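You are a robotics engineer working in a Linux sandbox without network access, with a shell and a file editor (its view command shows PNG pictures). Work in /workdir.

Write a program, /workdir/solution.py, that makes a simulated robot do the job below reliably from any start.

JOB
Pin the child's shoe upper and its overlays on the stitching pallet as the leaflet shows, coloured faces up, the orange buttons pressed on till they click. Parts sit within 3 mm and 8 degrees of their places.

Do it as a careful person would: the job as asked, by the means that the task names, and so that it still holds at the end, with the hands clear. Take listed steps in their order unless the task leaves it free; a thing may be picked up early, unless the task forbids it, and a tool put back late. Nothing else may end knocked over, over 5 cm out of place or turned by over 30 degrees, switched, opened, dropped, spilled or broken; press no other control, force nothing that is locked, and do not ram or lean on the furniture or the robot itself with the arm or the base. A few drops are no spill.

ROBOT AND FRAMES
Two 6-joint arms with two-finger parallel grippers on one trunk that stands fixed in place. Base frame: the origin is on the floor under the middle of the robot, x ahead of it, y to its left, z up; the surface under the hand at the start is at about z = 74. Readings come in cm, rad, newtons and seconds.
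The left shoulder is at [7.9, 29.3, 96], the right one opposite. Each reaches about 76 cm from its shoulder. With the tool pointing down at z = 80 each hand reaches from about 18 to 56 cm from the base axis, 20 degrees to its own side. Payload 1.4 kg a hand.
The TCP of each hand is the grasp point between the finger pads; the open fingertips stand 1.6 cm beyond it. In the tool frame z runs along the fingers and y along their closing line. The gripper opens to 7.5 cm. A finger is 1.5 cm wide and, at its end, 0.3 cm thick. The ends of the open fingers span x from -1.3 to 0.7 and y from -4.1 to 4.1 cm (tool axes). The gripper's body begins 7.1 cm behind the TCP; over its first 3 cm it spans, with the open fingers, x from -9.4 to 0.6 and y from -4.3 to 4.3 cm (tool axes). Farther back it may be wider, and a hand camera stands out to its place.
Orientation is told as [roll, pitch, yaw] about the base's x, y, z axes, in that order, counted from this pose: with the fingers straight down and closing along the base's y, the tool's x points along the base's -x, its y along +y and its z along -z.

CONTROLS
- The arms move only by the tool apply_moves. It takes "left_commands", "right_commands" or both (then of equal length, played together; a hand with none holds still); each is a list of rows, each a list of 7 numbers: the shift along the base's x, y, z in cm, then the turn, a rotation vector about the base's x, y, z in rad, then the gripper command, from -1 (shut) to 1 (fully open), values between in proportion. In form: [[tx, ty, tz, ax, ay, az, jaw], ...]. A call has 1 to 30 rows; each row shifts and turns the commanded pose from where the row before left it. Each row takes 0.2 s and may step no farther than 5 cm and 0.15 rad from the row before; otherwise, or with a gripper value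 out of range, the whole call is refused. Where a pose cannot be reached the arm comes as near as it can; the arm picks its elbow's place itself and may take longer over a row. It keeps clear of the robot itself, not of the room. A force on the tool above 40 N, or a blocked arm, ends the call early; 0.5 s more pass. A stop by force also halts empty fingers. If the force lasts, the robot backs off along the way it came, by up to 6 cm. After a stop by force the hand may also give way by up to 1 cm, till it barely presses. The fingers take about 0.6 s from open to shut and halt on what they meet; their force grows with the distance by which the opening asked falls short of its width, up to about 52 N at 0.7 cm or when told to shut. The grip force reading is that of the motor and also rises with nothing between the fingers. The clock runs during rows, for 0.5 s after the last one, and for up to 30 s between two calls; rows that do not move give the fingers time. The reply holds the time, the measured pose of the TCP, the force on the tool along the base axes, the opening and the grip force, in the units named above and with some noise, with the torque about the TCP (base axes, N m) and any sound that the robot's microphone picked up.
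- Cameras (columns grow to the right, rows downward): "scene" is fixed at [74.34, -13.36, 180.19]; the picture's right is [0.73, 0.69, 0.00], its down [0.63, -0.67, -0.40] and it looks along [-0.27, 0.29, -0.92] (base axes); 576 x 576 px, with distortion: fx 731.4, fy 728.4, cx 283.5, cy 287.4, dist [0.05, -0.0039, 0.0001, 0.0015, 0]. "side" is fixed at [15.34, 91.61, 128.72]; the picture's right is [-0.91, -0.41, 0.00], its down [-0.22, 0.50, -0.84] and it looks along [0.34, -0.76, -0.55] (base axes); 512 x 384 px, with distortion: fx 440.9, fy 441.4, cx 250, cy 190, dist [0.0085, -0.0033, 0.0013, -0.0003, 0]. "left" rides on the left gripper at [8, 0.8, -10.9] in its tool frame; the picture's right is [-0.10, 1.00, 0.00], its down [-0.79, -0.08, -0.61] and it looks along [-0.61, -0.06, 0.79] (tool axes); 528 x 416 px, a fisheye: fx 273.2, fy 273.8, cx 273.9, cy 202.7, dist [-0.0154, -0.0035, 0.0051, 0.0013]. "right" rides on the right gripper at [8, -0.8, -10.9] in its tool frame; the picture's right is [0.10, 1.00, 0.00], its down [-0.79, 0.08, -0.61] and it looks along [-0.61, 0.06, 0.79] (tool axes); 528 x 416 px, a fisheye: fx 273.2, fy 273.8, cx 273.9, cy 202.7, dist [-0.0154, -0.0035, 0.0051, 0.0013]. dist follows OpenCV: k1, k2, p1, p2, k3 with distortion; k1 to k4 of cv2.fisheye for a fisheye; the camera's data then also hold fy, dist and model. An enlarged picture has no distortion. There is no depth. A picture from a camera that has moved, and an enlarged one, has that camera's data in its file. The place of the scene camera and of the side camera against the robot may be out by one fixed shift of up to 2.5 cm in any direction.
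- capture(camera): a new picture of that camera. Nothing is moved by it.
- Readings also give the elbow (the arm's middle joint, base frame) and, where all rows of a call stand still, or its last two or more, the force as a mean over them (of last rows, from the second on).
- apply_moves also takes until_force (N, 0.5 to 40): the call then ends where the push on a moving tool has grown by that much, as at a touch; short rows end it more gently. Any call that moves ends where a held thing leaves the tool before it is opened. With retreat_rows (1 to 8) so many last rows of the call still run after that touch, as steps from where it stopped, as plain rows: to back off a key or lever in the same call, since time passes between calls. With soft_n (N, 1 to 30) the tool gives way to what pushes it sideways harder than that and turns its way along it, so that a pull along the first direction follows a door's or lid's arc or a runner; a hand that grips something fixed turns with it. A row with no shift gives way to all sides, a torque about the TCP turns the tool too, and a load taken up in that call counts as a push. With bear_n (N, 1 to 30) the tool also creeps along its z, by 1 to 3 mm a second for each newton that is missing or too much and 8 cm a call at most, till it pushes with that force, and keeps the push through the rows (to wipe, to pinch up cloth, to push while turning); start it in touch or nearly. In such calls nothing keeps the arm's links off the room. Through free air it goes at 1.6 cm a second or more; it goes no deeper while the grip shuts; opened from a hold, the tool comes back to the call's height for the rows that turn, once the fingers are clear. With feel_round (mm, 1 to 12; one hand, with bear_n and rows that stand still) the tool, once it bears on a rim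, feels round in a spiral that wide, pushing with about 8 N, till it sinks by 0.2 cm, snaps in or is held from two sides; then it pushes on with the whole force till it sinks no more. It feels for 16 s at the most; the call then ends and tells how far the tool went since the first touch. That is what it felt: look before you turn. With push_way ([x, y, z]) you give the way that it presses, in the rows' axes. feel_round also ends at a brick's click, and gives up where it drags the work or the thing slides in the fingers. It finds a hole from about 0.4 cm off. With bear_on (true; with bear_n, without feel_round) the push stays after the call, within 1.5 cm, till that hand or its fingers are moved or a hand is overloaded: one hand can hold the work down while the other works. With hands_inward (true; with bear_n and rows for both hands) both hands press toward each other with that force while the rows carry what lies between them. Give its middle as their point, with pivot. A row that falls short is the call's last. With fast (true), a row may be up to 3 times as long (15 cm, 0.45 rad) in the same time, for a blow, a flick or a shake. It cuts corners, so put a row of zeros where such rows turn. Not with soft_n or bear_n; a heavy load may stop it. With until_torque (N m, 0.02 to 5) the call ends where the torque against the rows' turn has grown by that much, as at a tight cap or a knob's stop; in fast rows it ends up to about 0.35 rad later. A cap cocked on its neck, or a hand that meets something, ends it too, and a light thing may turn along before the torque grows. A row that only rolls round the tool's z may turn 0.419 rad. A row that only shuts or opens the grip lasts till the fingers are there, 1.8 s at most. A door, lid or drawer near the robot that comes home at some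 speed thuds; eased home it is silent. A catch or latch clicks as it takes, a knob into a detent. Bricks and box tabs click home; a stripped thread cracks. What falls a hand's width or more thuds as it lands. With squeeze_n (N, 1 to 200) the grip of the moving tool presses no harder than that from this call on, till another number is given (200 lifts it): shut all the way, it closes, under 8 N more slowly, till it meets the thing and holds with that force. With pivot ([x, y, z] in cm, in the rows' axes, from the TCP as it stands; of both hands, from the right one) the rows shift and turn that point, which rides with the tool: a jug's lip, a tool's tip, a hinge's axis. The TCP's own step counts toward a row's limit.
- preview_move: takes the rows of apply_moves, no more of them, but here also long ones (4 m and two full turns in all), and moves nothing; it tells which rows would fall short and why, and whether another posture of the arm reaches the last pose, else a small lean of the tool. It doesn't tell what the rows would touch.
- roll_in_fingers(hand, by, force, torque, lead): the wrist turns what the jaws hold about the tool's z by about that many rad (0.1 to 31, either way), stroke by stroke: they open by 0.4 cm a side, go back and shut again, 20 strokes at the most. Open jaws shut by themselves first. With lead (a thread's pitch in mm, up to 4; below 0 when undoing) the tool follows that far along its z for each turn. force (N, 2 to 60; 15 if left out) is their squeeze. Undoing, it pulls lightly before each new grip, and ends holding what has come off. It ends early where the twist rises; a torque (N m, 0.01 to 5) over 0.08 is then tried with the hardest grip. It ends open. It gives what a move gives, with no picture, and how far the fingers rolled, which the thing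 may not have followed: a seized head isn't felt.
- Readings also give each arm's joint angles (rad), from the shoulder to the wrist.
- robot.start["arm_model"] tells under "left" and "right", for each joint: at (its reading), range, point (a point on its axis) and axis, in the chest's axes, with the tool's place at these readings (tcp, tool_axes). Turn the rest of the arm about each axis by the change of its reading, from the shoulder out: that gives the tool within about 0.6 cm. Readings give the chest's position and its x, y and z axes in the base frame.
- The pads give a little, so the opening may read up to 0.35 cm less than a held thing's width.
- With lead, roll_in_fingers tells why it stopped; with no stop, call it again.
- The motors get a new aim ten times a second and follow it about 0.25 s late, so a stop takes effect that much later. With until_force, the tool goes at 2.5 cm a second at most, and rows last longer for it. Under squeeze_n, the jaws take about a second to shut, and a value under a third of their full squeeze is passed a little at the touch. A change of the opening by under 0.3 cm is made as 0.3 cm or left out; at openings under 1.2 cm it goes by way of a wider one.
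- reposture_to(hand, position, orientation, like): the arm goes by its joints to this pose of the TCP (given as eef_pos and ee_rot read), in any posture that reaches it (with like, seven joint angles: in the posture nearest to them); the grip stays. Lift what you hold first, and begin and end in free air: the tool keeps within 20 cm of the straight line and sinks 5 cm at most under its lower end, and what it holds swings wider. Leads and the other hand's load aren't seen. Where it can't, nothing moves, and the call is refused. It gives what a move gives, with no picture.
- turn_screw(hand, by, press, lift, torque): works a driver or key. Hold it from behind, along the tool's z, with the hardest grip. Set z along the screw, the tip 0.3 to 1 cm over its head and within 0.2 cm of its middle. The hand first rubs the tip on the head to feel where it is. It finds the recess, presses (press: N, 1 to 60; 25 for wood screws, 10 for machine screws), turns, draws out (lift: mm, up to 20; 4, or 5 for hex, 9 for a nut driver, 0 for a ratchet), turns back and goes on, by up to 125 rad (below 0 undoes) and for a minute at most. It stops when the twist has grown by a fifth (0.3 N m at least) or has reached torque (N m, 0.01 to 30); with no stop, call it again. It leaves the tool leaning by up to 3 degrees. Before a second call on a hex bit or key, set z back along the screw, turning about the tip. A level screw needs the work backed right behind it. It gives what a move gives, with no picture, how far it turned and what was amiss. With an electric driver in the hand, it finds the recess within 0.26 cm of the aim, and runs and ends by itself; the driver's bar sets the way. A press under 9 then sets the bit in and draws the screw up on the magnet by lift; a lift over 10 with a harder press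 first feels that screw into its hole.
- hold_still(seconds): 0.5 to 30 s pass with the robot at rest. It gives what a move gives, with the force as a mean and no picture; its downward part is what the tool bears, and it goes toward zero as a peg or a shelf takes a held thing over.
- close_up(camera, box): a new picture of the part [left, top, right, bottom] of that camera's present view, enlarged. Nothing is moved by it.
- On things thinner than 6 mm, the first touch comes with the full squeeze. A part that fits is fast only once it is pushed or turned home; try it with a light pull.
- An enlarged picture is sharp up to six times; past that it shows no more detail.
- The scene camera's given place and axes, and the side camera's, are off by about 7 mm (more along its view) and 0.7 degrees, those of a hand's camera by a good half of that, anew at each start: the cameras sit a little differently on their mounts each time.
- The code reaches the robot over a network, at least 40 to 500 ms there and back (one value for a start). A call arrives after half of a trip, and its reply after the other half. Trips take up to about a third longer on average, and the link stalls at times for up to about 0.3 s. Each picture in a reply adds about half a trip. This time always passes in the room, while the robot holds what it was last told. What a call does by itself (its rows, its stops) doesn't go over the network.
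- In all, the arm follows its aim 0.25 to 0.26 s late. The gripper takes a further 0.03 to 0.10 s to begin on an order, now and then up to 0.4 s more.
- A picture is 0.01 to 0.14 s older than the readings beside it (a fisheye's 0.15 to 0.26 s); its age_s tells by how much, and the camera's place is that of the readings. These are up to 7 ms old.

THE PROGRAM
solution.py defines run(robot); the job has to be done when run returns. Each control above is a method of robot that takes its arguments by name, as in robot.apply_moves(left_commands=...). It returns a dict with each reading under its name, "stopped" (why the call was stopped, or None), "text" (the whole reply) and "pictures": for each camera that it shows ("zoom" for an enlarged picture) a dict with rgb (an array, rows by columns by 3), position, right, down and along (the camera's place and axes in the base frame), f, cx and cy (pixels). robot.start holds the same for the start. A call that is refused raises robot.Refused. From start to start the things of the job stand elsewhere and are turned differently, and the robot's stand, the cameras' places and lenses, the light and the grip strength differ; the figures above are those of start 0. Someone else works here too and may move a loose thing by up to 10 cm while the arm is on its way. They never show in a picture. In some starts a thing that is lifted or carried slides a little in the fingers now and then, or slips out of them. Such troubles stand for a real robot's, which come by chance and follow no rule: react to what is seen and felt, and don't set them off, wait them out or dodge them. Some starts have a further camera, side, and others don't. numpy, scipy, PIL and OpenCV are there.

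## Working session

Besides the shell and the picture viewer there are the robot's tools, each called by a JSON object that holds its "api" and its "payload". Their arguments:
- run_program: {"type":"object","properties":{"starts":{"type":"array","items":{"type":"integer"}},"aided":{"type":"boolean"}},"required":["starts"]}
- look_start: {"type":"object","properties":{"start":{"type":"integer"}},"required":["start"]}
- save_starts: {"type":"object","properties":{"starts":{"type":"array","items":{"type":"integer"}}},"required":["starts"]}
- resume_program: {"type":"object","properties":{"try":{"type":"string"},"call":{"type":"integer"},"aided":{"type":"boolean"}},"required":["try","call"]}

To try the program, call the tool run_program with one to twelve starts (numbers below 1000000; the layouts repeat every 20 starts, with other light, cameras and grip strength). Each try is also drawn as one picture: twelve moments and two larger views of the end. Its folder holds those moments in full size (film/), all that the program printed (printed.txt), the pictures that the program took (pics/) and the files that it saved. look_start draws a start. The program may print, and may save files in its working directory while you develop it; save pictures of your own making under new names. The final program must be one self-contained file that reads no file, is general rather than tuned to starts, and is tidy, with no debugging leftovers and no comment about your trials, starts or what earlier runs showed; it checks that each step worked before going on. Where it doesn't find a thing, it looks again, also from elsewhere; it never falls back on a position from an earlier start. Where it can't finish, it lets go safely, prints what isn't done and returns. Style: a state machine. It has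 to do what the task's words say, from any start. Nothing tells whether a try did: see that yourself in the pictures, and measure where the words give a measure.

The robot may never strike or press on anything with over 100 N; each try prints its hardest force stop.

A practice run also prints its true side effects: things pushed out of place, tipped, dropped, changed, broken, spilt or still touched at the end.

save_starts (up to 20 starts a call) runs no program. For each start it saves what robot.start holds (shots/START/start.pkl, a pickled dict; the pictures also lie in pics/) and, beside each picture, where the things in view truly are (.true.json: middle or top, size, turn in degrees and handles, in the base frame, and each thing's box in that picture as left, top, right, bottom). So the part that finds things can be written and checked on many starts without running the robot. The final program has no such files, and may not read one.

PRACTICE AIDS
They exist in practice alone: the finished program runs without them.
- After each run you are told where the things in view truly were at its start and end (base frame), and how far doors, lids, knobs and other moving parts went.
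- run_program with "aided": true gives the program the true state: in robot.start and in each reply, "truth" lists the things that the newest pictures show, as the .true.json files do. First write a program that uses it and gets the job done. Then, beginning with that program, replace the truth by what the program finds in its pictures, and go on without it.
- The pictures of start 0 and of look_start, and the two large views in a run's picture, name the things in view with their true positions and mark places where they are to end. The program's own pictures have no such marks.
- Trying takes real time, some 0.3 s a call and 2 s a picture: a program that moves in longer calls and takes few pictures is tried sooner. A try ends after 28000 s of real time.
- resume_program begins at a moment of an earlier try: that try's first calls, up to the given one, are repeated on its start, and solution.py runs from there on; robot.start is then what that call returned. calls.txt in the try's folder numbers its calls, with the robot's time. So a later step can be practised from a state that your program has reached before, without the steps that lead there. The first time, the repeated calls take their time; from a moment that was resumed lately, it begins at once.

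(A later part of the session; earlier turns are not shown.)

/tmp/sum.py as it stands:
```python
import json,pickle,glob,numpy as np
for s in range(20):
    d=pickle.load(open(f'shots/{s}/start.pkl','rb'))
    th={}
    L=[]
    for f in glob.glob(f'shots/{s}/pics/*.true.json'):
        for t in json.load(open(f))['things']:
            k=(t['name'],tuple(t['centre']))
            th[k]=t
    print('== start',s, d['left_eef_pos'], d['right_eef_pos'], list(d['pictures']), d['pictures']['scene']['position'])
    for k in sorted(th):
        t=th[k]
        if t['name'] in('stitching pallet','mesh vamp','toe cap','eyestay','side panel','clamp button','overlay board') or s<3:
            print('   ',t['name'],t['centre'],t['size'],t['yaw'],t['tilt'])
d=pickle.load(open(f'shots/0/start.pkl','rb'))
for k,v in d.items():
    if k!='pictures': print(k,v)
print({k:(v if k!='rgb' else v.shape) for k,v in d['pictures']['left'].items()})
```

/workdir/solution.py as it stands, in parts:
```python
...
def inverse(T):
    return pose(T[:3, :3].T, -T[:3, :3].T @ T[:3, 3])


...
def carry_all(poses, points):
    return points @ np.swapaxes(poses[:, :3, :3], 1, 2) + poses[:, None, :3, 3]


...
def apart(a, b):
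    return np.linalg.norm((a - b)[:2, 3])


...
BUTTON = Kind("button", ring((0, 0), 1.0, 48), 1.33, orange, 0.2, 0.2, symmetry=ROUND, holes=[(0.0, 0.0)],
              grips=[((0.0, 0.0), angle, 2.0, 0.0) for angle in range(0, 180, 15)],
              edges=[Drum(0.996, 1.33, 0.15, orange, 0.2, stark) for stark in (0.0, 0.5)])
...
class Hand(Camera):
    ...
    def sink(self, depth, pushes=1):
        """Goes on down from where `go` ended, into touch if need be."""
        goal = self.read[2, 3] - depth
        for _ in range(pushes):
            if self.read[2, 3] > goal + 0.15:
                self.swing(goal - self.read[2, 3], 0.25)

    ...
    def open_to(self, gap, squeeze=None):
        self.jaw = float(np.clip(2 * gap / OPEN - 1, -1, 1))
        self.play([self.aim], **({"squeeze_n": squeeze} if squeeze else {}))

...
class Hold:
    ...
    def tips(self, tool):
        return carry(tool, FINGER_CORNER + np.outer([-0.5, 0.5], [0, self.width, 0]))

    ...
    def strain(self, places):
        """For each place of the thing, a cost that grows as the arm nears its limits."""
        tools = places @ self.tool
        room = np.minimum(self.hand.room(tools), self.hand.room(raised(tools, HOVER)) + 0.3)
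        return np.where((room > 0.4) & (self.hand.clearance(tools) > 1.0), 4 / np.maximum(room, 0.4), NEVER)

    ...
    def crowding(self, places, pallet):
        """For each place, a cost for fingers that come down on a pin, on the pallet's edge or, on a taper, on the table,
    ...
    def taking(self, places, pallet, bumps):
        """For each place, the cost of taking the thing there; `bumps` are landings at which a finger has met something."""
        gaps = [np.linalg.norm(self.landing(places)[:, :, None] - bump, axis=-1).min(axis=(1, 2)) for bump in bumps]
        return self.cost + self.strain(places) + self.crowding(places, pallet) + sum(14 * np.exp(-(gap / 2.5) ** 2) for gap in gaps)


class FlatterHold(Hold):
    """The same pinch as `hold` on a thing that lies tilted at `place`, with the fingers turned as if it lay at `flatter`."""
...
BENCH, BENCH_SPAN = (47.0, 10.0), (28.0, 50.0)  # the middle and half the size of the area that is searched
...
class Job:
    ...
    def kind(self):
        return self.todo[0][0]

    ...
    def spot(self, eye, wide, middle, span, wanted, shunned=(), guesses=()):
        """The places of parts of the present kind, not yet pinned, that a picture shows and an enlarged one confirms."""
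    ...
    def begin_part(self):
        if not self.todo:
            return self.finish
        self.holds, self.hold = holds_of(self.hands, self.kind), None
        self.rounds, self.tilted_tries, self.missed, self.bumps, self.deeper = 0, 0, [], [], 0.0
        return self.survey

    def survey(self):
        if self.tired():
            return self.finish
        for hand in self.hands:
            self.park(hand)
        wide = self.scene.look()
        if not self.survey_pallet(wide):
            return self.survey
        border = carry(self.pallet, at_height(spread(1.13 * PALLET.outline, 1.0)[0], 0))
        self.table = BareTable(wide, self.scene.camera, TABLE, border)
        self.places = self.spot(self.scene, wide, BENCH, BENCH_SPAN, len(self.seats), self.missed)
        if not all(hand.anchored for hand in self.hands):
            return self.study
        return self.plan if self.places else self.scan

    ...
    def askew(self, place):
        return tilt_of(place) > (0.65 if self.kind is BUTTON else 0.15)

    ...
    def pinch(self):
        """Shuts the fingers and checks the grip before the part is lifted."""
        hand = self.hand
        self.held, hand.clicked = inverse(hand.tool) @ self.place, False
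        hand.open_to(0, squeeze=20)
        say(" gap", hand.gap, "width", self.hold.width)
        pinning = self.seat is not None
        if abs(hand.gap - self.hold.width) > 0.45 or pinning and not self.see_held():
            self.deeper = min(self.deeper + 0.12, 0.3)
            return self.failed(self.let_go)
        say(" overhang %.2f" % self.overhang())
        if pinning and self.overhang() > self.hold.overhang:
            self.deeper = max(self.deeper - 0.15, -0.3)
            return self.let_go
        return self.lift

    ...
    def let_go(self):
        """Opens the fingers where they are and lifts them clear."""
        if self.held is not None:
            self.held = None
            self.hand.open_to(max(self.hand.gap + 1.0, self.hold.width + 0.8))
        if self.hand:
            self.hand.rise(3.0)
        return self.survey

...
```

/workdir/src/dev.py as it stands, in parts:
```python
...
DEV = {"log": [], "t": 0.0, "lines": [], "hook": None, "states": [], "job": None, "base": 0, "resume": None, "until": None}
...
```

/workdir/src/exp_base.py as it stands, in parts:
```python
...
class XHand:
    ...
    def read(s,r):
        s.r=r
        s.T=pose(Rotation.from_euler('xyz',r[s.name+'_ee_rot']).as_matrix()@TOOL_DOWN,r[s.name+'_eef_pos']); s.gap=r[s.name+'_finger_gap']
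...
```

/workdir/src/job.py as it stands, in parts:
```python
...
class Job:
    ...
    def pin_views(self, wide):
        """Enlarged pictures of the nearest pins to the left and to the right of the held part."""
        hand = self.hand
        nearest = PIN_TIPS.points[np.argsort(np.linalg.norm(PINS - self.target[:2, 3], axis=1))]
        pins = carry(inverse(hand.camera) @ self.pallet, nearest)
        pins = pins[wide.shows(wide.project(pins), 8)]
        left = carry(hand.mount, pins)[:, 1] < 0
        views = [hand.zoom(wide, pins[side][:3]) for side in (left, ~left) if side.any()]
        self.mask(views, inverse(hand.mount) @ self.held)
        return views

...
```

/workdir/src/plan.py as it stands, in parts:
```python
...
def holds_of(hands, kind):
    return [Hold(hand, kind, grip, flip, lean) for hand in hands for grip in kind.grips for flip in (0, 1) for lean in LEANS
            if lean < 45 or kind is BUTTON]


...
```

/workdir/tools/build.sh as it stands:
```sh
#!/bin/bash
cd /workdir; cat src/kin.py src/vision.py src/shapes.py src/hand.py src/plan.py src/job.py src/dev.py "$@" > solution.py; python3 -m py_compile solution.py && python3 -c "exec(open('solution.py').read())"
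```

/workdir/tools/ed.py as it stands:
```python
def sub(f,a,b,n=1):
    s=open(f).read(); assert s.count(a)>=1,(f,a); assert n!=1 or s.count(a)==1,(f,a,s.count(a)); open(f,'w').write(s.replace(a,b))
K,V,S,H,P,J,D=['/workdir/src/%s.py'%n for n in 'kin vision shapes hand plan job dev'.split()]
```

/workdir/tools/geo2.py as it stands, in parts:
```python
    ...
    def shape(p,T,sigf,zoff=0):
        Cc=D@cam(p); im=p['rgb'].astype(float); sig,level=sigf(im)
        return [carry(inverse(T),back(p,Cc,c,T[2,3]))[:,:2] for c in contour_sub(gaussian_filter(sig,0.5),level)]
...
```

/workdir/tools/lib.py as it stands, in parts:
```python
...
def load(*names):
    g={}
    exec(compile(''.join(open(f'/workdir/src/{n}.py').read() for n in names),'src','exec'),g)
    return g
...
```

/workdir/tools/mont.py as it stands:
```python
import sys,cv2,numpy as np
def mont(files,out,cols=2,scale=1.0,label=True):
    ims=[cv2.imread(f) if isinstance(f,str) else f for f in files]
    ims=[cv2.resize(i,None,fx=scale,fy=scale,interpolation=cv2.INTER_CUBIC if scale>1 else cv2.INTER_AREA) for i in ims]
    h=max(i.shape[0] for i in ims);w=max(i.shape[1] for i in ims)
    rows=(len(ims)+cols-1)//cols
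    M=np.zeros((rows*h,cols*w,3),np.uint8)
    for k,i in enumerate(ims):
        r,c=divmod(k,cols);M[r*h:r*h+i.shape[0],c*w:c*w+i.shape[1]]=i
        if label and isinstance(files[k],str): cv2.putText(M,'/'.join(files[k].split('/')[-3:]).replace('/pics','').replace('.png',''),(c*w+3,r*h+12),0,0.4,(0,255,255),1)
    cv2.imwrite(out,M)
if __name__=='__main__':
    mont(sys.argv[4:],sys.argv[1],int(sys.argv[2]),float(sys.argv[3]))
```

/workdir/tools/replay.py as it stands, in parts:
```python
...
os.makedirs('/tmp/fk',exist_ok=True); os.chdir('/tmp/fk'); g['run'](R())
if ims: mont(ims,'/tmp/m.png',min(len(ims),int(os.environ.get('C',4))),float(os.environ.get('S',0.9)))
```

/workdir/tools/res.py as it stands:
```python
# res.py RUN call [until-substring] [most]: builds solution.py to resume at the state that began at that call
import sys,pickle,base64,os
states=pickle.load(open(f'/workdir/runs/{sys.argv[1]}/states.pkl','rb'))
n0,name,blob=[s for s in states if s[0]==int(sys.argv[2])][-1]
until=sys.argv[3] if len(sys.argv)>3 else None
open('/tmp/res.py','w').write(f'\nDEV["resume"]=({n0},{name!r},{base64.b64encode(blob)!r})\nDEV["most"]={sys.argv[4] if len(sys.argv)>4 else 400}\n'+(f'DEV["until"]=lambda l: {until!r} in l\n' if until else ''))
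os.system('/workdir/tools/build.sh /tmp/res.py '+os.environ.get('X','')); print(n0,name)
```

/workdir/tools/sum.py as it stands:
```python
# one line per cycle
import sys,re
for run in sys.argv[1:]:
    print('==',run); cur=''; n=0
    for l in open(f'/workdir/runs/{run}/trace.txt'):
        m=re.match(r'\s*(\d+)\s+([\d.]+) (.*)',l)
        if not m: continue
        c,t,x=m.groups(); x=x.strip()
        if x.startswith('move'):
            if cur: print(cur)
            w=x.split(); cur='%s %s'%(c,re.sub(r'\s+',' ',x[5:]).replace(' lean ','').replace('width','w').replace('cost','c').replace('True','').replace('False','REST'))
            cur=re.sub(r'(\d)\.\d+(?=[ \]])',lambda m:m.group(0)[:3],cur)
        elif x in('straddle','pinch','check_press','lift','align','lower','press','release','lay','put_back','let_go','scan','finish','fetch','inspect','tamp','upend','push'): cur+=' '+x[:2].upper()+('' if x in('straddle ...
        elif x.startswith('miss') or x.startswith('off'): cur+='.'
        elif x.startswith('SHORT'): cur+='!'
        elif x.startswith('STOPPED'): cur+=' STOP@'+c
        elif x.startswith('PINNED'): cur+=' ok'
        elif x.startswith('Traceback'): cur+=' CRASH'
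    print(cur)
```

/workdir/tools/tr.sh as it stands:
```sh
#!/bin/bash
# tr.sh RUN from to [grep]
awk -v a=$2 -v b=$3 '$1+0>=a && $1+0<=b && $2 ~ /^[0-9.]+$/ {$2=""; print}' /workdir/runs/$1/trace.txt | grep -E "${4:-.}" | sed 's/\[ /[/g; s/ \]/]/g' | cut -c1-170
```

```bash
cd /workdir; cat > tools/res2.py <<'EOF'
# res2.py most until RUN:call ... : one build that resumes at any of these moments (picked by the hands' places)
import sys,pickle,base64,os
items=[]
for a in sys.argv[3:]:
    run,n=a.split(':'); n=int(n)
    states=pickle.load(open(f'/workdir/runs/{run}/states.pkl','rb')); st,log=pickle.load(open(f'/workdir/runs/{run}/rec.pkl','rb'))
    n0,name,blob=[s for s in states if s[0]==n][-1]; base=states[0][0]
    r=next(log[k][2] for k in range(n-base-1,-1,-1) if 'left_eef_pos' in log[k][2])
    items.append((list(r['left_eef_pos'])+list(r['right_eef_pos']),n0,name,base64.b64encode(blob))); print(run,n0,name,log[n-base-1][0])
open('/tmp/res.py','w').write(f'''
LevelHold=FlatterHold
ITEMS={items!r}
DEV["most"]={sys.argv[1]}
DEV["until"]=lambda l: {sys.argv[2]!r} in l
_run,_load=run,load_job
def load_job(b,robot):
    j=_load(b,robot)
    vars(j).setdefault("bumps",[]); vars(j).setdefault("tilted_tries",0); j.rounds=0
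    j.holds=holds_of(j.hands,j.kind)
    return j
def run(robot):
    here=np.r_[robot.start["left_eef_pos"],robot.start["right_eef_pos"]]
    DEV["resume"]=min(ITEMS,key=lambda i:np.linalg.norm(here-i[0]))[1:]
    _run(robot)
''')
os.system('/workdir/tools/build.sh /tmp/res.py')
EOF
tools/tr.sh 023_start313 140 150; tools/tr.sh 023_start304 256 266
```

```text
140  rivals [0.69 0.69 0.69 0.69 0.69 0.69 0.69]
140  part [61.12 -22.64 78.01] tilt [0.4 1.7] moved [0.01 0.01 -0.01] [(110, 172), (36, 36)]
140  bring
142  move DROP toe cap [21.37 6.7 4.34]
143  let_go
146  survey
256  part [37.24 -13.48 78.51] tilt [-0.1 0.5] moved [0. 0. 0.01] [(96, 99), (119, 120)]
256  bring
258  move DROP eyestay [25.43 -6.72 4.65]
259  let_go
263  survey
```

```bash
cd /workdir; python3 tools/res2.py 300 PINNED 023_start313:146 023_start304:263
```

```text
023_start313 146 survey hold_still
023_start304 263 survey hold_still
```

{"api": "resume_program", "payload": {"try": "023_start313", "call": 146}}

```text
start 313: the program ran to its end; ended at 758 s after 302 calls; force stops 0; side effects: none; picture: runs/024_start313/film.png
truly, at the start (base frame, cm): stitching pallet middle [52.3, 1.2, 75.2], turned -85.0 degrees; mesh vamp middle [54.9, 28.8, 75.9], turned -84.0 degrees; toe cap middle [63.5, -21.9, 75.7], turned -86.0 degrees; eyestay middle [50.3, -22.8, 75.7], turned 4.0 degrees; side panel middle [55.7, -18.0, 75.7], turned 94.0 degrees; eyestay middle [45.3, -23.1, 75.7], turned 4.0 degrees; side panel middle [56.3, -26.8, 75.7], turned -86.0 degrees; clamp button middle [35.4, 12.6, 74.6], turned 169.0 degrees; clamp button middle [35.3, 3.4, 74.6], turned -51.0 degrees; clamp button middle [38.4, 22.5, 74.6], turned -91.0 degrees; last heel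 middle [45.5, -39.0, 77.0], turned -98.0 degrees; overlay board middle [54.8, -22.5, 74.8], turned -86.0 degrees; instep block middle [59.3, -39.1, 75.3], turned -84.0 degrees; last thimble middle [43.0, -56.2, 77.3], turned -90.0 degrees; vamp rest middle [54.4, 28.7, 74.8], turned -84.0 degrees; parts block middle [43.0, -59.0, 76.1], turned -90.0 degrees
truly, at the end (base frame, cm): stitching pallet middle [52.3, 1.2, 75.2], turned -85.0 degrees; mesh vamp middle [52.8, 1.3, 75.2], turned -85.0 degrees; toe cap middle [57.5, -19.4, 75.9], turned -85.0 degrees; eyestay middle [50.5, -22.7, 75.7], turned 4.0 degrees; side panel middle [56.1, -17.9, 76.1], turned 95.0 degrees; eyestay middle [45.5, -23.1, 75.7], turned 4.0 degrees; side panel middle [56.5, -26.7, 75.7], turned -86.0 degrees; clamp button middle [35.4, 12.6, 74.6], turned 169.0 degrees; clamp button middle [35.3, 3.4, 74.6], turned -51.0 degrees; clamp button middle [38.4, 22.5, 74.6], turned -91.0 degrees; last heel middle [45.5, -39.0, 77.0], turned -98.0 degrees; last thimble middle [43.0, -56.2, 77.3], turned -90.0 degrees; parts block middle [43.0, -59.0, 76.1], turned -90.0 degrees; instep block middle [59.3, -39.1, 75.3], turned -84.0 degrees; overlay board middle [55.1, -22.4, 74.8], turned -86.0 degrees; last stand middle [57.5, -59.0, 75.7], turned -180.0 degrees
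dev: call cap
```

{"api": "resume_program", "payload": {"try": "023_start304", "call": 263}}

```text
start 304: the program ran to its end; ended at 1073 s after 304 calls; force stops 0; side effects: pallet board is still touched; picture: runs/025_start304/film.png
truly, at the start (base frame, cm): stitching pallet middle [45.4, 12.2, 75.2], turned -92.0 degrees; mesh vamp middle [50.7, 38.4, 75.9], turned -83.0 degrees; toe cap middle [54.9, -13.0, 75.7], turned -86.0 degrees; eyestay middle [41.7, -14.0, 75.7], turned 4.0 degrees; side panel middle [47.0, -9.2, 75.7], turned 94.0 degrees; eyestay middle [36.7, -14.4, 75.7], turned 4.0 degrees; side panel middle [47.7, -18.0, 75.7], turned -86.0 degrees; clamp button middle [35.1, 32.7, 74.6], turned 22.0 degrees; clamp button middle [31.1, 27.5, 74.6], turned -60.0 degrees; clamp button middle [29.8, 8.7, 74.6], turned 81.0 degrees; thumb screw middle [33.0, -51.8, 77.3], turned -90.0 degrees; last thimble middle [33.0, -46.2, 77.3], turned -90.0 degrees; parts block middle [33.0, -49.0, 76.1], turned -90.0 degrees; last heel middle [35.5, -29.0, 77.0], turned -98.0 degrees; last stand middle [47.5, -49.0, 75.7], turned -180.0 degrees; last forepart middle [40.5, -69.3, 76.2], turned -86.0 degrees
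truly, at the end (base frame, cm): stitching pallet middle [45.4, 12.2, 75.2], turned -92.0 degrees; mesh vamp middle [45.9, 12.2, 75.2], turned -92.0 degrees; toe cap middle [39.7, 12.3, 75.5], turned -92.0 degrees; eyestay middle [42.0, -11.9, 74.9], turned -173.0 degrees; side panel middle [49.9, -10.1, 75.7], turned 96.0 degrees; eyestay middle [41.1, -11.1, 74.6], turned 7.0 degrees; side panel middle [50.9, -18.8, 75.7], turned -85.0 degrees; clamp button middle [35.1, 32.7, 74.6], turned 22.0 degrees; clamp button middle [31.1, 27.5, 74.6], turned -60.0 degrees; clamp button middle [29.8, 8.7, 74.6], turned 81.0 degrees; overlay board middle [49.5, -14.6, 74.8], turned -85.0 degrees; last heel middle [35.5, -29.0, 77.0], turned -98.0 degrees; instep block middle [49.3, -29.1, 75.3], turned -84.0 degrees; thumb screw middle [33.0, -51.8, 77.3], turned -90.0 degrees; last thimble middle [33.0, -46.2, 77.3], turned -90.0 degrees; parts block middle [33.0, -49.0, 76.1], turned -90.0 degrees
dev: call cap
```

```bash
cd /workdir; python3 tools/sum.py 024_start313 025_start304 | cut -c1-140; tools/tr.sh 024_start313 146 260 "spot|move|at grip|gap|part|off" | head -50;  tools/tr.sh 025_start304 263 600 "move|at grip|gap" | head -40
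```

```text
== 024_start313
153 toe cap right36 w 3.1 c 9.6 [ 60.1 -19.6] -> [44.4 0.2] 
157 toe cap right20 w 3.1 c 2.7 [ 60.3 -19.9] -> [44.4 0.2]  ST.. PI LET SCA SCA SCA SCA
== 025_start304
270 eyestay left20 w 1.8 c 2.7 [ 38.9 -12.0] -> [49.6 15.7]  ST.. LET
300 eyestay right28 w 1.8 c 19.3 [ 39.4 -12.1] -> [28.2 3.0] REST
304 eyestay left20 w 1.8 c 11.0 [ 38.2 -11.0] -> [49.6 15.7] 
311 eyestay right20 w 1.8 c 17.2 [ 39.2 -11.9] -> [28. 3.] REST
318 eyestay left20 w 1.8 c 8.2 [ 39. -10.4] -> [49.6 15.7]  SCA SCA
446 eyestay left28 w 1.8 c 12.0 [ 40.1 -12.7] -> [49.6 15.7] 
453 eyestay left20 w 1.8 c 15.2 [ 39.4 -12.2] -> [49.6 15.7] 
457 eyestay left28 w 1.8 c 5.7 [ 40.6 -15.3] -> [49.6 15.7] 
461 eyestay left28 w 1.8 c 5.4 [ 39.1 -16.8 ] -> [49.6 15.7]  ST..... LET SCA
544 eyestay left28 w 1.8 c 10.8 [ 41.8 -12.9] -> [49.6 15.7] 
553 eyestay left28 w 1.8 c 5.8 [ 40.6 -16.6] -> [49.6 15.7]  ST.
153  spot toe cap [60.13 -19.64 75.3] -87 tilt 26 0.95
153  move toe cap right lean 36 width 3.15 cost 9.6 [60.13 -19.64] -> [44.47 0.23] True
157  spot toe cap [60.32 -19.93 75.38] -87 tilt 26 0.86
157  move toe cap right lean 20 width 3.17 cost 2.7 [60.32 -19.93] -> [44.47 0.23] True
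162  spot toe cap [60.28 -19.89 75.53] -87 tilt 26 0.84
166  part [60.26 -19.81 75.53] tilt [-24.7 -0.9] moved [-0.03 0.08 0.] [(164, 203), (35, 36)]
166  off [0.17 -0.16 1.18] [0.01 0. -0.01]
170  at grip [0.39 -0.07 0.43] [-0.8, -0.3, 3.1]
177  part [60.21 -19.81 75.51] tilt [-24.2 -0.9] moved [-0.05 0. -0.01] [(163, 197), (34, 36)]
177  off [-0.01 -0.08 0.92] [0.01 -0. -0.03]
181  at grip [0.12 -0.02 0.44] [-3.9, 0.1, 2.7]
182  gap 0.0 width 3.17
191  spot toe cap [27.06 -4.27 76.76] 42 tilt 24 0.41
192  spot toe cap [27.4 5.76 77.37] 131 tilt 34 0.42
196  spot toe cap [58.98 43.24 75.56] -2 tilt 4 0.24
197  spot toe cap [44.01 42.15 77.66] -0 tilt 1 0.25
201  spot toe cap [44.47 42.83 76.64] 14 tilt 20 0.31
205  spot toe cap [44.46 0.88 75.48] -88 tilt 5 0.27
209  spot toe cap [43.49 4.11 73.31] -127 tilt 19 0.36
210  spot toe cap [42.44 7.84 76.24] -141 tilt 5 0.30
211  spot toe cap [36.16 14.31 74.68] -27 tilt 1 0.15
215  spot toe cap [48.2 44.64 75.21] 2 tilt 3 0.20
219  spot toe cap [42.48 43.81 76.74] 2 tilt 1 0.17
226  spot toe cap [53.15 -16.07 76.31] 150 tilt 2 0.29
227  spot toe cap [54.41 -27.53 74.04] -24 tilt 1 0.23
228  spot toe cap [58.11 -20.26 74.95] 95 tilt 25 0.69
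232  spot toe cap [44.23 -24.28 76.98] -90 tilt 4 0.32
233  spot toe cap [47.9 -16.21 74.39] 144 tilt 1 0.30
234  spot toe cap [40.86 -17.55 73.88] -118 tilt 1 0.15
238  spot toe cap [53.86 -14.32 76.04] 148 tilt 4 0.29
239  spot toe cap [58.17 -19.7 75.32] 95 tilt 25 0.76
243  spot toe cap [44.36 -6.11 74.51] -44 tilt 8 0.32
244  spot toe cap [45.34 -12.22 74.51] -29 tilt 3 0.24
248  spot toe cap [49.33 -37.27 75.87] 147 tilt 4 0.28
252  spot toe cap [43.41 -35.14 76.19] -178 tilt 2 0.16
257  spot toe cap [28.76 -1.65 76.61] 75 tilt 1 0.34
270  move eyestay left lean 20 width 1.8 cost 2.7 [38.93 -12.03] -> [49.67 15.75] True
281  part [39.35 -12.11 75.24] tilt [0.4 0.7] moved [0.6 -0.04 -0.01] [(198, 220), (120, 120)]
286  part [39.34 -12.11 75.24] tilt [0.1 0.7] moved [-0.02 -0. -0.01] [(128, 220), (120, 120)]
291  at grip [0.23 -0.27 1.14] [0.1, 0.6, 7.9]
300  move eyestay right lean 28 width 1.8 cost 19.3 [39.43 -12.13] -> [28.22 3.08] False
304  move eyestay left lean 20 width 1.8 cost 11.0 [38.29 -11.08] -> [49.67 15.75] True
311  move eyestay right lean 20 width 1.8 cost 17.2 [39.25 -11.93] -> [28. 3.] False
318  move eyestay left lean 20 width 1.8 cost 8.2 [39. -10.45] -> [49.67 15.75] True
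446  move eyestay left lean 28 width 1.8 cost 12.0 [40.14 -12.74] -> [49.67 15.75] True
453  move eyestay left lean 20 width 1.8 cost 15.2 [39.41 -12.21] -> [49.67 15.75] True
457  move eyestay left lean 28 width 1.8 cost 5.7 [40.69 -15.33] -> [49.67 15.75] True
461  move eyestay left lean 28 width 1.8 cost 5.4 [39.17 -16.8] -> [49.67 15.75] True
472  part [40.29 -13.12 74.31] tilt [2.5 -4.1] moved [0.7 1.38 0.54] [(162, 204), (47, 120)]
476  part [40.56 -13.81 73.7] tilt [2.3 -2.] moved [0.28 -0.69 -0.61] [(154, 213), (16, 60)]
480  part [40.56 -14.55 73.5] tilt [0.9 -3.4] moved [0. -0.74 -0.2] [(167, 220), (13, 60)]
485  part [40.82 -14.43 73.38] tilt [2.3 0.1] moved [0.26 0.12 -0.11] [(174, 220), (7, 60)]
489  part [40.98 -14.83 73.41] tilt [0.9 0.4] moved [0.16 -0.41 0.02] [(173, 220), (10, 60)]
544  move eyestay left lean 28 width 1.8 cost 10.8 [41.89 -12.97] -> [49.67 15.74] True
553  move eyestay left lean 28 width 1.8 cost 5.8 [40.68 -16.67] -> [49.67 15.74] True
563  part [42.13 -13.15 75.28] tilt [-0.3 1.] moved [0.85 2.24 1.71] [(120, 191), (65, 119)]
```

```bash
cd /workdir; python3 - <<'EOF'
import sys,pickle,cv2
sys.path.insert(0,'tools')
from mont import mont
ims=[]
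for run,calls in (('024_start313',(161,165,176,187,227,228)),('025_start304',(275,280,285,303,310,317))):
    st,log=pickle.load(open(f'runs/{run}/rec.pkl','rb')); base=int(open(f'runs/{run}/trace.txt').read().split()[0])
    for i in calls:
        while not log[i-base-1][2].get('pictures'): i+=1
        im=cv2.imdecode(list(log[i-base-1][2]['pictures'].values())[0]['rgb'],1); cv2.putText(im,str(i),(4,18),0,.6,(0,255,255),2); ims.append(im[:416] if im.shape[1]==528 else cv2.resize(im,(416,416)))
mont(ims,'/tmp/m.png',3,0.85)
EOF
tools/tr.sh 025_start304 263 335 "spot|move|at grip|gap|rivals"
```

```text
269  rivals [0.77 0.77 0.86 0.69 0.86 0.43 0.67]
269  spot eyestay [42.44 -13.29 76.6] 94 tilt 9 0.86
270  rivals [0.69 0.68 0.53 0.52 0.52 0.52 0.53]
270  spot eyestay [38.93 -12.03 75.57] 97 tilt 0 0.69
270  move eyestay left lean 20 width 1.8 cost 2.7 [38.93 -12.03] -> [49.67 15.75] True
276  spot eyestay [38.76 -12.06 75.26] 97 tilt 1 0.92
281  part [39.35 -12.11 75.24] tilt [0.4 0.7] moved [0.6 -0.04 -0.01] [(198, 220), (120, 120)]
286  rivals [0.53 0.72 0.56 0.56 0.56 0.56 0.56]
286  part [39.34 -12.11 75.24] tilt [0.1 0.7] moved [-0.02 -0. -0.01] [(128, 220), (120, 120)]
291  at grip [0.23 -0.27 1.14] [0.1, 0.6, 7.9]
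300  rivals [0.52 0.52 0.53 0.56 0.64 0.53 0.55]
300  spot eyestay [39.43 -12.13 75.35] 93 tilt 59 0.64
300  move eyestay right lean 28 width 1.8 cost 19.3 [39.43 -12.13] -> [28.22 3.08] False
304  rivals [0.7 0.58 0.68 0.68 0.68 0.68 0.68]
304  spot eyestay [38.29 -11.08 72.17] 89 tilt 18 0.70
304  move eyestay left lean 20 width 1.8 cost 11.0 [38.29 -11.08] -> [49.67 15.75] True
311  rivals [0.61 0.07 0.61 0.6 0.6 0.6 0.61]
311  spot eyestay [39.25 -11.93 73.89] 96 tilt 20 0.61
311  move eyestay right lean 20 width 1.8 cost 17.2 [39.25 -11.93] -> [28. 3.] False
318  rivals [0.69 0.36 0.64 0.64 0.7 0.69 0.7]
318  spot eyestay [39. -10.45 72.88] 95 tilt 6 0.69
318  move eyestay left lean 20 width 1.8 cost 8.2 [39. -10.45] -> [49.67 15.75] True
326  rivals [0.57 0.51 0.57 0.57 0.57 0.57 0.57]
326  spot eyestay [39.23 -12.96 74.3] 94 tilt 5 0.57
332  rivals [0.3 0.21 0.31 0.32 0.33 0.32 0.39]
332  spot eyestay [68.14 1.7 75.94] 99 tilt 60 0.39
```

View /tmp/m.png

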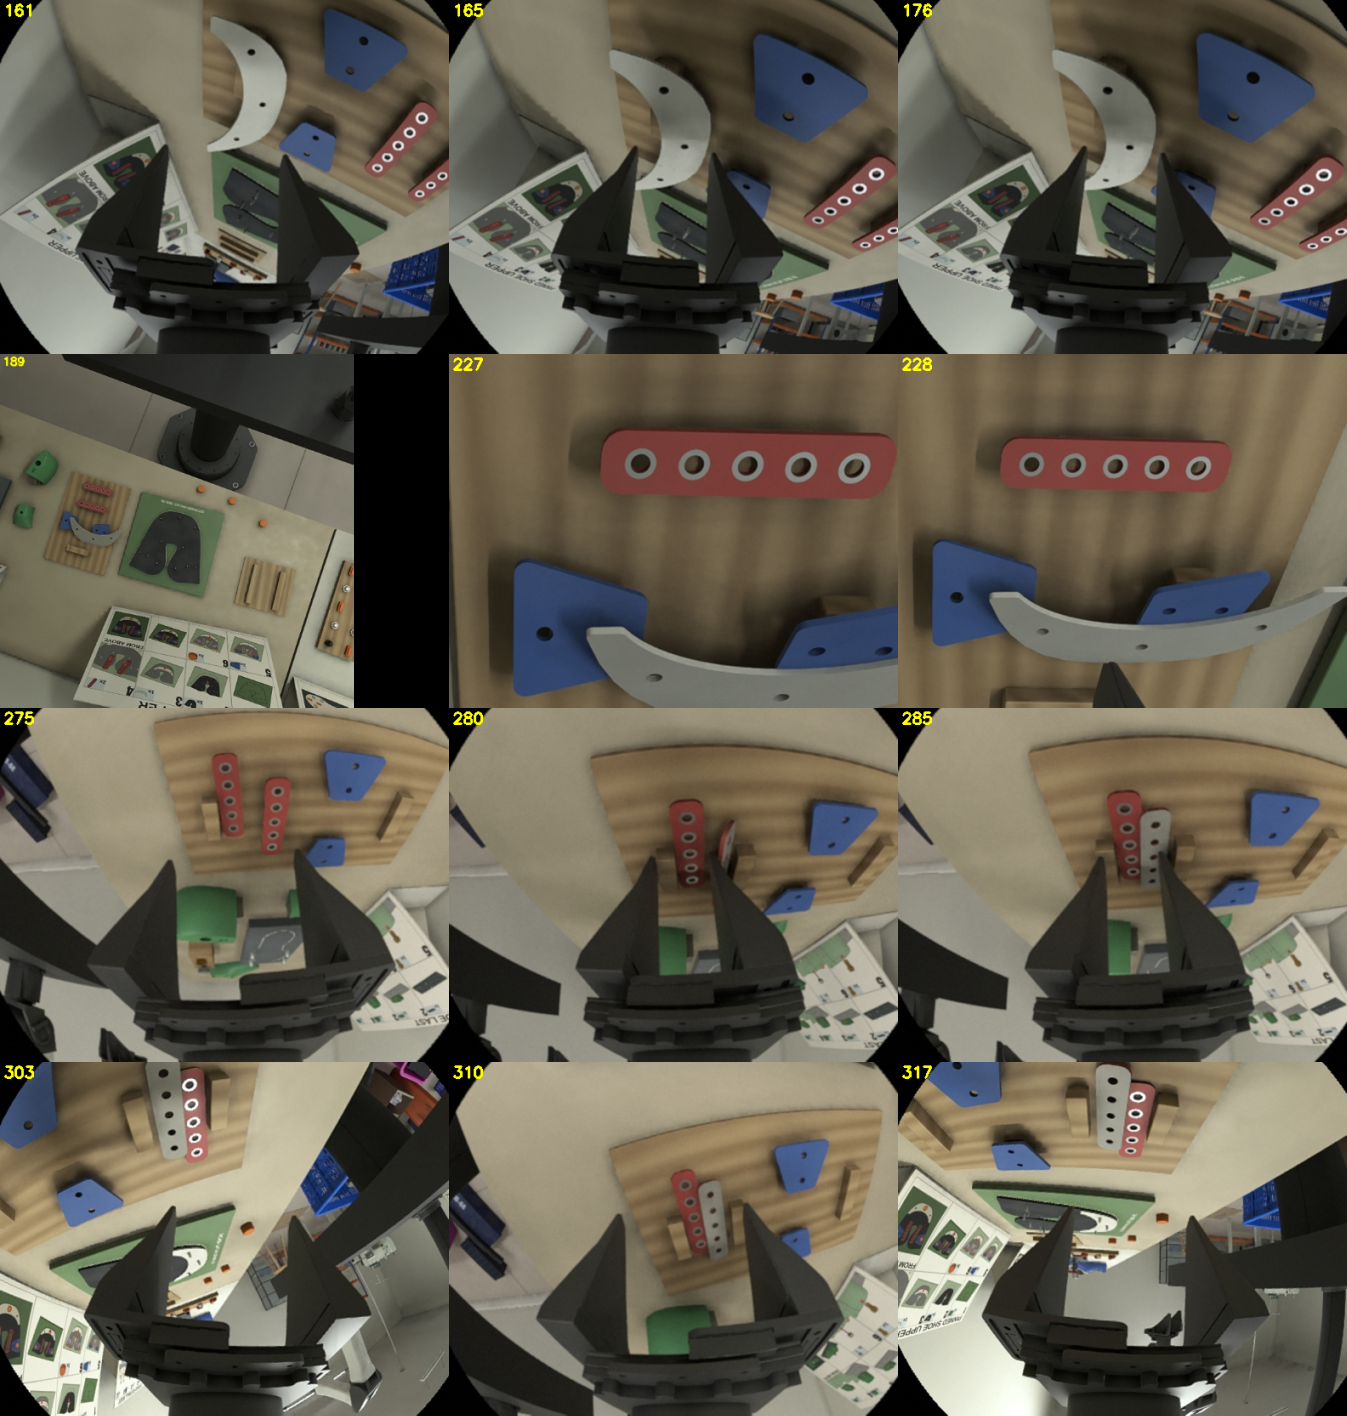

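```bash
cd /workdir; cat > /tmp/e3.py <<'EOF'
from ed import *
sub(P,'''        """For each place, the cost of taking the thing there; `bumps` are landings at which a finger has met something."""
''','''        """For each place, the cost of taking the thing there; `bumps` are landings at which a finger has met something.

        Beside the low edge of a tilted thing a finger meets what the thing lies on.
        """
        buried = carry_all(places, self.kind.rims[1])[..., 2].min(axis=1) - carry_all(places, self.fingers)[..., 2].min(axis=1)
''')
sub(P,'''        return self.cost + self.strain(places) + self.crowding(places, pallet) + sum(14 * np.exp(-(gap / 2.5) ** 2) for gap in gaps)
''','''        blocked = 14 * sum(np.exp(-(gap / 2.5) ** 2) for gap in gaps) + 50 * np.clip(buried - 0.25, 0, 0.3)
        return self.cost + self.strain(places) + self.crowding(places, pallet) + blocked
''')
sub(J,'''        self.held, hand.clicked = inverse(hand.tool) @ self.place, False
        hand.open_to(0, squeeze=20)
''','''        if self.kind is not BUTTON and self.askew(self.place):
            hand.open_to(self.hold.width + 0.4)
            hand.sink((self.hold.tips(hand.tool) - self.hold.tips(self.place @ self.hold.tool))[:, 2].mean())
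        self.held, hand.clicked = inverse(hand.tool) @ self.place, False
        hand.open_to(0, squeeze=20)
''')
EOF
PYTHONPATH=$PYTHONPATH:tools python3 /tmp/e3.py; python3 tools/res2.py 110 PINNED 023_start313:146 023_start304:263; sed -i 's/^DEV\["until"\]=.*/DEV["until"]=lambda l: "PINNED" in l or l.endswith(" scan")/' solution.py; tail -22 solution.py | cut -c1-120
```

```text
023_start313 146 survey hold_still
023_start304 263 survey hold_still
        pass
    except Exception:
        traceback.print_exc(); say(traceback.format_exc(), "")
    finally:
        pickle.dump((DEV["start"], DEV["log"]), open("rec.pkl", "wb"))
        pickle.dump(DEV["states"], open("states.pkl", "wb"))
        open("trace.txt", "w").write("\n".join(DEV["lines"]) + "\n")

LevelHold=FlatterHold
ITEMS=[([9.76, 56.81, 97.16, 61.23, -14.52, 83.43], 146, 'survey', b'eJzsnXVAFGkfx2kVi1IQFbvj7LPnMc5CPfPsQEJQRETsU1Gxsdf
DEV["most"]=110
DEV["until"]=lambda l: "PINNED" in l or l.endswith(" scan")
_run,_load=run,load_job
def load_job(b,robot):
    j=_load(b,robot)
    vars(j).setdefault("bumps",[]); vars(j).setdefault("tilted_tries",0); j.rounds=0
    j.holds=holds_of(j.hands,j.kind)
    return j
def run(robot):
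    here=np.r_[robot.start["left_eef_pos"],robot.start["right_eef_pos"]]
    DEV["resume"]=min(ITEMS,key=lambda i:np.linalg.norm(here-i[0]))[1:]
    _run(robot)
```

{"api": "resume_program", "payload": {"try": "023_start313", "call": 146}}

```text
start 313: the program ran to its end; ended at 434 s after 113 calls; force stops 0; side effects: pallet toe is still touched; picture: runs/026_start313/film.png
truly, at the start (base frame, cm): stitching pallet middle [52.3, 1.2, 75.2], turned -85.0 degrees; mesh vamp middle [54.9, 28.8, 75.9], turned -84.0 degrees; toe cap middle [63.5, -21.9, 75.7], turned -86.0 degrees; eyestay middle [50.3, -22.8, 75.7], turned 4.0 degrees; side panel middle [55.7, -18.0, 75.7], turned 94.0 degrees; eyestay middle [45.3, -23.1, 75.7], turned 4.0 degrees; side panel middle [56.3, -26.8, 75.7], turned -86.0 degrees; clamp button middle [35.4, 12.6, 74.6], turned 169.0 degrees; clamp button middle [35.3, 3.4, 74.6], turned -51.0 degrees; clamp button middle [38.4, 22.5, 74.6], turned -91.0 degrees; last heel middle [45.5, -39.0, 77.0], turned -98.0 degrees; overlay board middle [54.8, -22.5, 74.8], turned -86.0 degrees; instep block middle [59.3, -39.1, 75.3], turned -84.0 degrees; last thimble middle [43.0, -56.2, 77.3], turned -90.0 degrees; vamp rest middle [54.4, 28.7, 74.8], turned -84.0 degrees; parts block middle [43.0, -59.0, 76.1], turned -90.0 degrees
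truly, at the end (base frame, cm): stitching pallet middle [52.3, 1.2, 75.2], turned -85.0 degrees; mesh vamp middle [52.8, 1.3, 75.2], turned -85.0 degrees; toe cap middle [37.4, -21.3, 77.7], turned -91.0 degrees; eyestay middle [50.9, -22.6, 75.7], turned 4.0 degrees; side panel middle [55.3, -17.4, 75.7], turned 77.0 degrees; eyestay middle [45.9, -23.0, 75.7], turned 4.0 degrees; side panel middle [56.9, -26.6, 75.7], turned -86.0 degrees; clamp button middle [35.4, 12.6, 74.6], turned 169.0 degrees; clamp button middle [35.3, 3.4, 74.6], turned -51.0 degrees; clamp button middle [38.4, 22.5, 74.6], turned -91.0 degrees; last heel middle [45.5, -39.0, 77.0], turned -98.0 degrees; overlay board middle [55.4, -22.3, 74.8], turned -86.0 degrees; instep block middle [59.3, -39.1, 75.3], turned -84.0 degrees; parts block middle [43.0, -59.0, 76.1], turned -90.0 degrees; short stud middle [42.5, 53.6, 75.8], turned -90.0 degrees; cleat middle [42.5, 48.4, 75.7], turned -90.0 degrees
bring was stopped: stopped in row 7 (right hand): the held thing left the tool; the commanded pose is now the measured one
dev: call cap
```

```bash
cd /workdir; python3 tools/sum.py 026_start313 | cut -c1-140; tools/tr.sh 026_start313 146 260 "spot|move|at grip|gap|part|off|overh" | head -50
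```

```text
== 026_start313
153 toe cap right36 w 3.1 c 9.6 [ 60.1 -19.6] -> [44.4 0.2] 
157 toe cap right0 w 3.1 c 4.0 [ 60.3 -19.9] -> [44.4 0.2]  ST.. PI LET
183 toe cap right36 w 2.6 c 14.5 [ 61.2 -18.7] -> [44.4 0.2] 
188 toe cap right36 w 1.9 c 15.7 [ 61.4 -19.1] -> [44.4 0.2]  ST... PI LI! STOP@219 LET
227 toe cap right28 w 3.2 c 14.7 [ 55.8 -11.1] -> [44.4 0.2] 
233 toe cap right0 w 3.2 c 11.9 [ 55.8 -11.1] -> [ 35.2 -22.0] REST ST. PI LI LAY
153  spot toe cap [60.13 -19.63 75.3] -87 tilt 26 0.95
153  move toe cap right lean 36 width 3.15 cost 9.6 [60.13 -19.63] -> [44.47 0.23] True
157  spot toe cap [60.32 -19.97 75.39] -87 tilt 26 0.86
157  move toe cap right lean 0 width 3.15 cost 4.0 [60.32 -19.97] -> [44.47 0.23] True
161  spot toe cap [59.95 -19.89 75.33] -87 tilt 26 0.97
165  part [59.94 -19.67 75.31] tilt [-24.1 0.3] moved [-0.01 0.22 -0.02] [(217, 220), (34, 36)]
165  off [0.03 -0.33 1.12] [-0. -0.01 0.02]
169  part [59.92 -19.65 75.29] tilt [-24. 0.4] moved [-0.02 0.02 -0.02] [(216, 220), (34, 36)]
169  off [-0.06 0.02 1.03] [-0.01 0.01 0.]
172  at grip [-0.03 -0. 0.1] [-1.7, -0.2, 2.0]
174  gap 0.7 width 3.15
183  spot toe cap [61.22 -18.77 76.49] -82 tilt 4 0.90
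183  move toe cap right lean 36 width 2.65 cost 14.5 [61.22 -18.77] -> [44.47 0.23] True
188  spot toe cap [61.44 -19.14 75.86] -83 tilt 12 0.91
188  move toe cap right lean 36 width 1.9 cost 15.7 [61.44 -19.14] -> [44.47 0.23] True
192  spot toe cap [61. -19.21 75.88] -83 tilt 13 0.91
197  part [61.1 -18.97 75.79] tilt [-0. 12.6] moved [0.1 0.24 -0.1] [(175, 214), (0, 0)]
197  off [-0.36 -0.35 0.59] [0.01 -0.01 -0.01]
202  part [61.01 -19.02 75.86] tilt [0.2 12.8] moved [-0.09 -0.05 0.07] [(191, 220), (0, 0)]
202  off [0.33 0. 1.62] [-0. 0. 0.01]
206  part [60.98 -19.04 75.85] tilt [0.3 12.7] moved [-0.03 -0.01 -0.01] [(190, 220), (0, 0)]
206  off [0.15 0.04 1.59] [0. -0. 0.]
209  at grip [0.21 0.1 -0.38] [-3.0, -0.3, -0.2]
211  gap 1.8 width 1.9
213  part [60.98 -18.96 75.85] tilt [0. 12.7] moved [-0.1 0.04 -0.04] [(166, 191), (0, 0)]
213  overhang 0.48
218  part [60.54 -19.06 77.73] tilt [0.6 12.9] moved [0. 0.03 -0.03] [(162, 191), (0, 0)]
227  spot toe cap [55.82 -11.22 73.95] -76 tilt 2 0.80
227  move toe cap right lean 28 width 3.2 cost 14.7 [55.83 -11.17] -> [44.47 0.23] True
231  spot toe cap [56.09 -10.97 75.51] -77 tilt 14 0.94
233  part [56.07 -11. 75.48] tilt [-7.7 -11.9] moved [-0.02 -0.03 -0.03] [(194, 210), (36, 36)]
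233  move toe cap right lean 0 width 3.2 cost 11.9 [55.84 -11.15] -> [35.28 -22.02] False
237  spot toe cap [55.75 -11.13 75.74] -77 tilt 13 0.93
239  part [55.75 -11.14 75.74] tilt [-6.8 -11.5] moved [0. -0.01 0.] [(206, 220), (36, 36)]
244  part [55.9 -11.06 75.57] tilt [-7. -11.9] moved [0.04 0.05 -0.] [(162, 164), (30, 30)]
244  off [-0.07 0.01 1.2] [-0. 0.01 -0.03]
248  at grip [0.03 0.12 0.05] [-0.1, -1.2, 0.3]
250  gap 3.19 width 3.2
250  overhang 0.46
255  part [55.4 -11.16 77.72] tilt [-6.2 -11.9] moved [-0.05 0.03 -0.06] [(97, 111), (23, 24)]
```

```bash
cd /workdir; cat > /tmp/e4.py <<'EOF'
from ed import *
sub(J,'''        self.rounds, self.tilted_tries, self.missed, self.bumps, self.deeper = 0, 0, [], [], 0.0''','''        self.rounds, self.tilted_tries, self.deeper = 0, 0, 0.0
        self.missed, self.bumps, self.untouched = [], [], []''')
sub(J,'''        self.places = self.spot(self.scene, wide, BENCH, BENCH_SPAN, len(self.seats), self.missed)
''','''        found = self.spot(self.scene, wide, BENCH, BENCH_SPAN, len(self.seats), self.missed)
        self.places = [place for place in found if any(apart(place, other) < 1.0 for other in self.untouched)] or found
''')
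sub(J,'''        """Opens the fingers where they are and lifts them clear."""
        if self.held is not None:
            self.held = None
''','''        """Opens the fingers where they are and lifts them clear. A part that has slipped out waits till its twin is out of the way."""
        if self.held is not None:
            self.untouched = [] if self.holding else [place for place in self.places if apart(place, self.place) > 3.0]
            self.held = None
''')
EOF
PYTHONPATH=$PYTHONPATH:tools python3 /tmp/e4.py; sed -i 's/^    j.holds=holds_of(j.hands,j.kind)/&; vars(j).setdefault("untouched",[p for p in j.places if apart(p,j.place)>3])/' tools/res2.py; python3 tools/res2.py 220 PINNED 023_start313:146 023_start304:263; sed -i 's/^DEV\["until"\]=.*/DEV["until"]=lambda l: "spot side panel" in l or l.endswith(" scan")/' solution.py
```

```text
023_start313 146 survey hold_still
023_start304 263 survey hold_still
```

{"api": "resume_program", "payload": {"try": "023_start304", "call": 263}}

```text
start 304: the program ran to its end; ended at 670 s after 144 calls; force stops 0; side effects: none; picture: runs/027_start304/film.png
truly, at the start (base frame, cm): stitching pallet middle [45.4, 12.2, 75.2], turned -92.0 degrees; mesh vamp middle [50.7, 38.4, 75.9], turned -83.0 degrees; toe cap middle [54.9, -13.0, 75.7], turned -86.0 degrees; eyestay middle [41.7, -14.0, 75.7], turned 4.0 degrees; side panel middle [47.0, -9.2, 75.7], turned 94.0 degrees; eyestay middle [36.7, -14.4, 75.7], turned 4.0 degrees; side panel middle [47.7, -18.0, 75.7], turned -86.0 degrees; clamp button middle [35.1, 32.7, 74.6], turned 22.0 degrees; clamp button middle [31.1, 27.5, 74.6], turned -60.0 degrees; clamp button middle [29.8, 8.7, 74.6], turned 81.0 degrees; thumb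 screw middle [33.0, -51.8, 77.3], turned -90.0 degrees; last thimble middle [33.0, -46.2, 77.3], turned -90.0 degrees; parts block middle [33.0, -49.0, 76.1], turned -90.0 degrees; last heel middle [35.5, -29.0, 77.0], turned -98.0 degrees; last stand middle [47.5, -49.0, 75.7], turned -180.0 degrees; last forepart middle [40.5, -69.3, 76.2], turned -86.0 degrees
truly, at the end (base frame, cm): stitching pallet middle [45.4, 12.2, 75.2], turned -92.0 degrees; mesh vamp middle [45.9, 12.1, 75.2], turned -92.0 degrees; toe cap middle [39.6, 12.3, 75.5], turned -91.0 degrees; eyestay middle [48.8, 14.9, 75.5], turned 84.0 degrees; side panel middle [47.4, -9.2, 75.7], turned 95.0 degrees; eyestay middle [48.7, 9.4, 75.5], turned 92.0 degrees; side panel middle [48.2, -18.0, 75.7], turned -85.0 degrees; clamp button middle [35.1, 32.7, 74.6], turned 22.0 degrees; clamp button middle [31.1, 27.5, 74.6], turned -60.0 degrees; clamp button middle [29.8, 8.7, 74.6], turned 81.0 degrees; thumb screw middle [33.0, -51.8, 77.3], turned -90.0 degrees; cleat middle [32.5, 58.4, 75.7], turned -90.0 degrees; short stud middle [32.5, 63.6, 75.8], turned -90.0 degrees; last thimble middle [33.0, -46.2, 77.3], turned -90.0 degrees; parts block middle [33.0, -49.0, 76.1], turned -90.0 degrees; short stud middle [37.5, 58.4, 75.8], turned -90.0 degrees
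```

```bash
cd /workdir; python3 tools/sum.py 027_start304 | cut -c1-140; tools/tr.sh 027_start304 146 600 "spot|move |at grip|gap|overh" | head -50
```

```text
== 027_start304
270 eyestay left28 w 1.8 c 4.2 [ 42.4 -13.2] -> [49.6 15.7]  ST.. PI LI AL... LO.. RE ok
323 eyestay left20 w 1.8 c 2.9 [ 38.9 -12.0] -> [49.4 10.1]  ST.. LET
351 eyestay left20 w 1.8 c 13.9 [ 39.5 -12.0] -> [49.4 10.1]  ST. PI LI AL.... LO.. RE ok
269  spot eyestay [42.44 -13.29 76.59] 94 tilt 9 0.86
270  spot eyestay [38.93 -12.03 75.55] 96 tilt 0 0.69
270  move eyestay left lean 28 width 1.8 cost 4.2 [42.44 -13.29] -> [49.67 15.75] True
275  spot eyestay [42.43 -13.28 76.47] 94 tilt 1 0.95
287  at grip [-0.06 -0.17 0.21] [-1.3, 1.5, 1.3]
288  gap 1.73 width 1.8
290  overhang 0.33
323  spot eyestay [38.91 -12.04 75.5] 96 tilt 0 0.76
323  move eyestay left lean 20 width 1.8 cost 2.9 [38.91 -12.04] -> [49.45 10.14] True
328  spot eyestay [38.81 -12.49 75.12] 97 tilt 1 0.93
342  at grip [0.04 -0.45 1.14] [-1.4, 0.6, 6.7]
351  spot eyestay [39.54 -12.05 75.57] 96 tilt 0 0.72
351  move eyestay left lean 20 width 1.8 cost 13.9 [39.54 -12.05] -> [49.45 10.14] True
356  spot eyestay [39.48 -12.49 75.12] 96 tilt 2 0.92
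366  at grip [0.17 0.1 0.2] [-0.9, 1.5, 0.5]
367  gap 1.73 width 1.8
369  overhang 0.04
407  spot side panel [48.82 -17.38 75.99] -176 tilt 1 0.95
```

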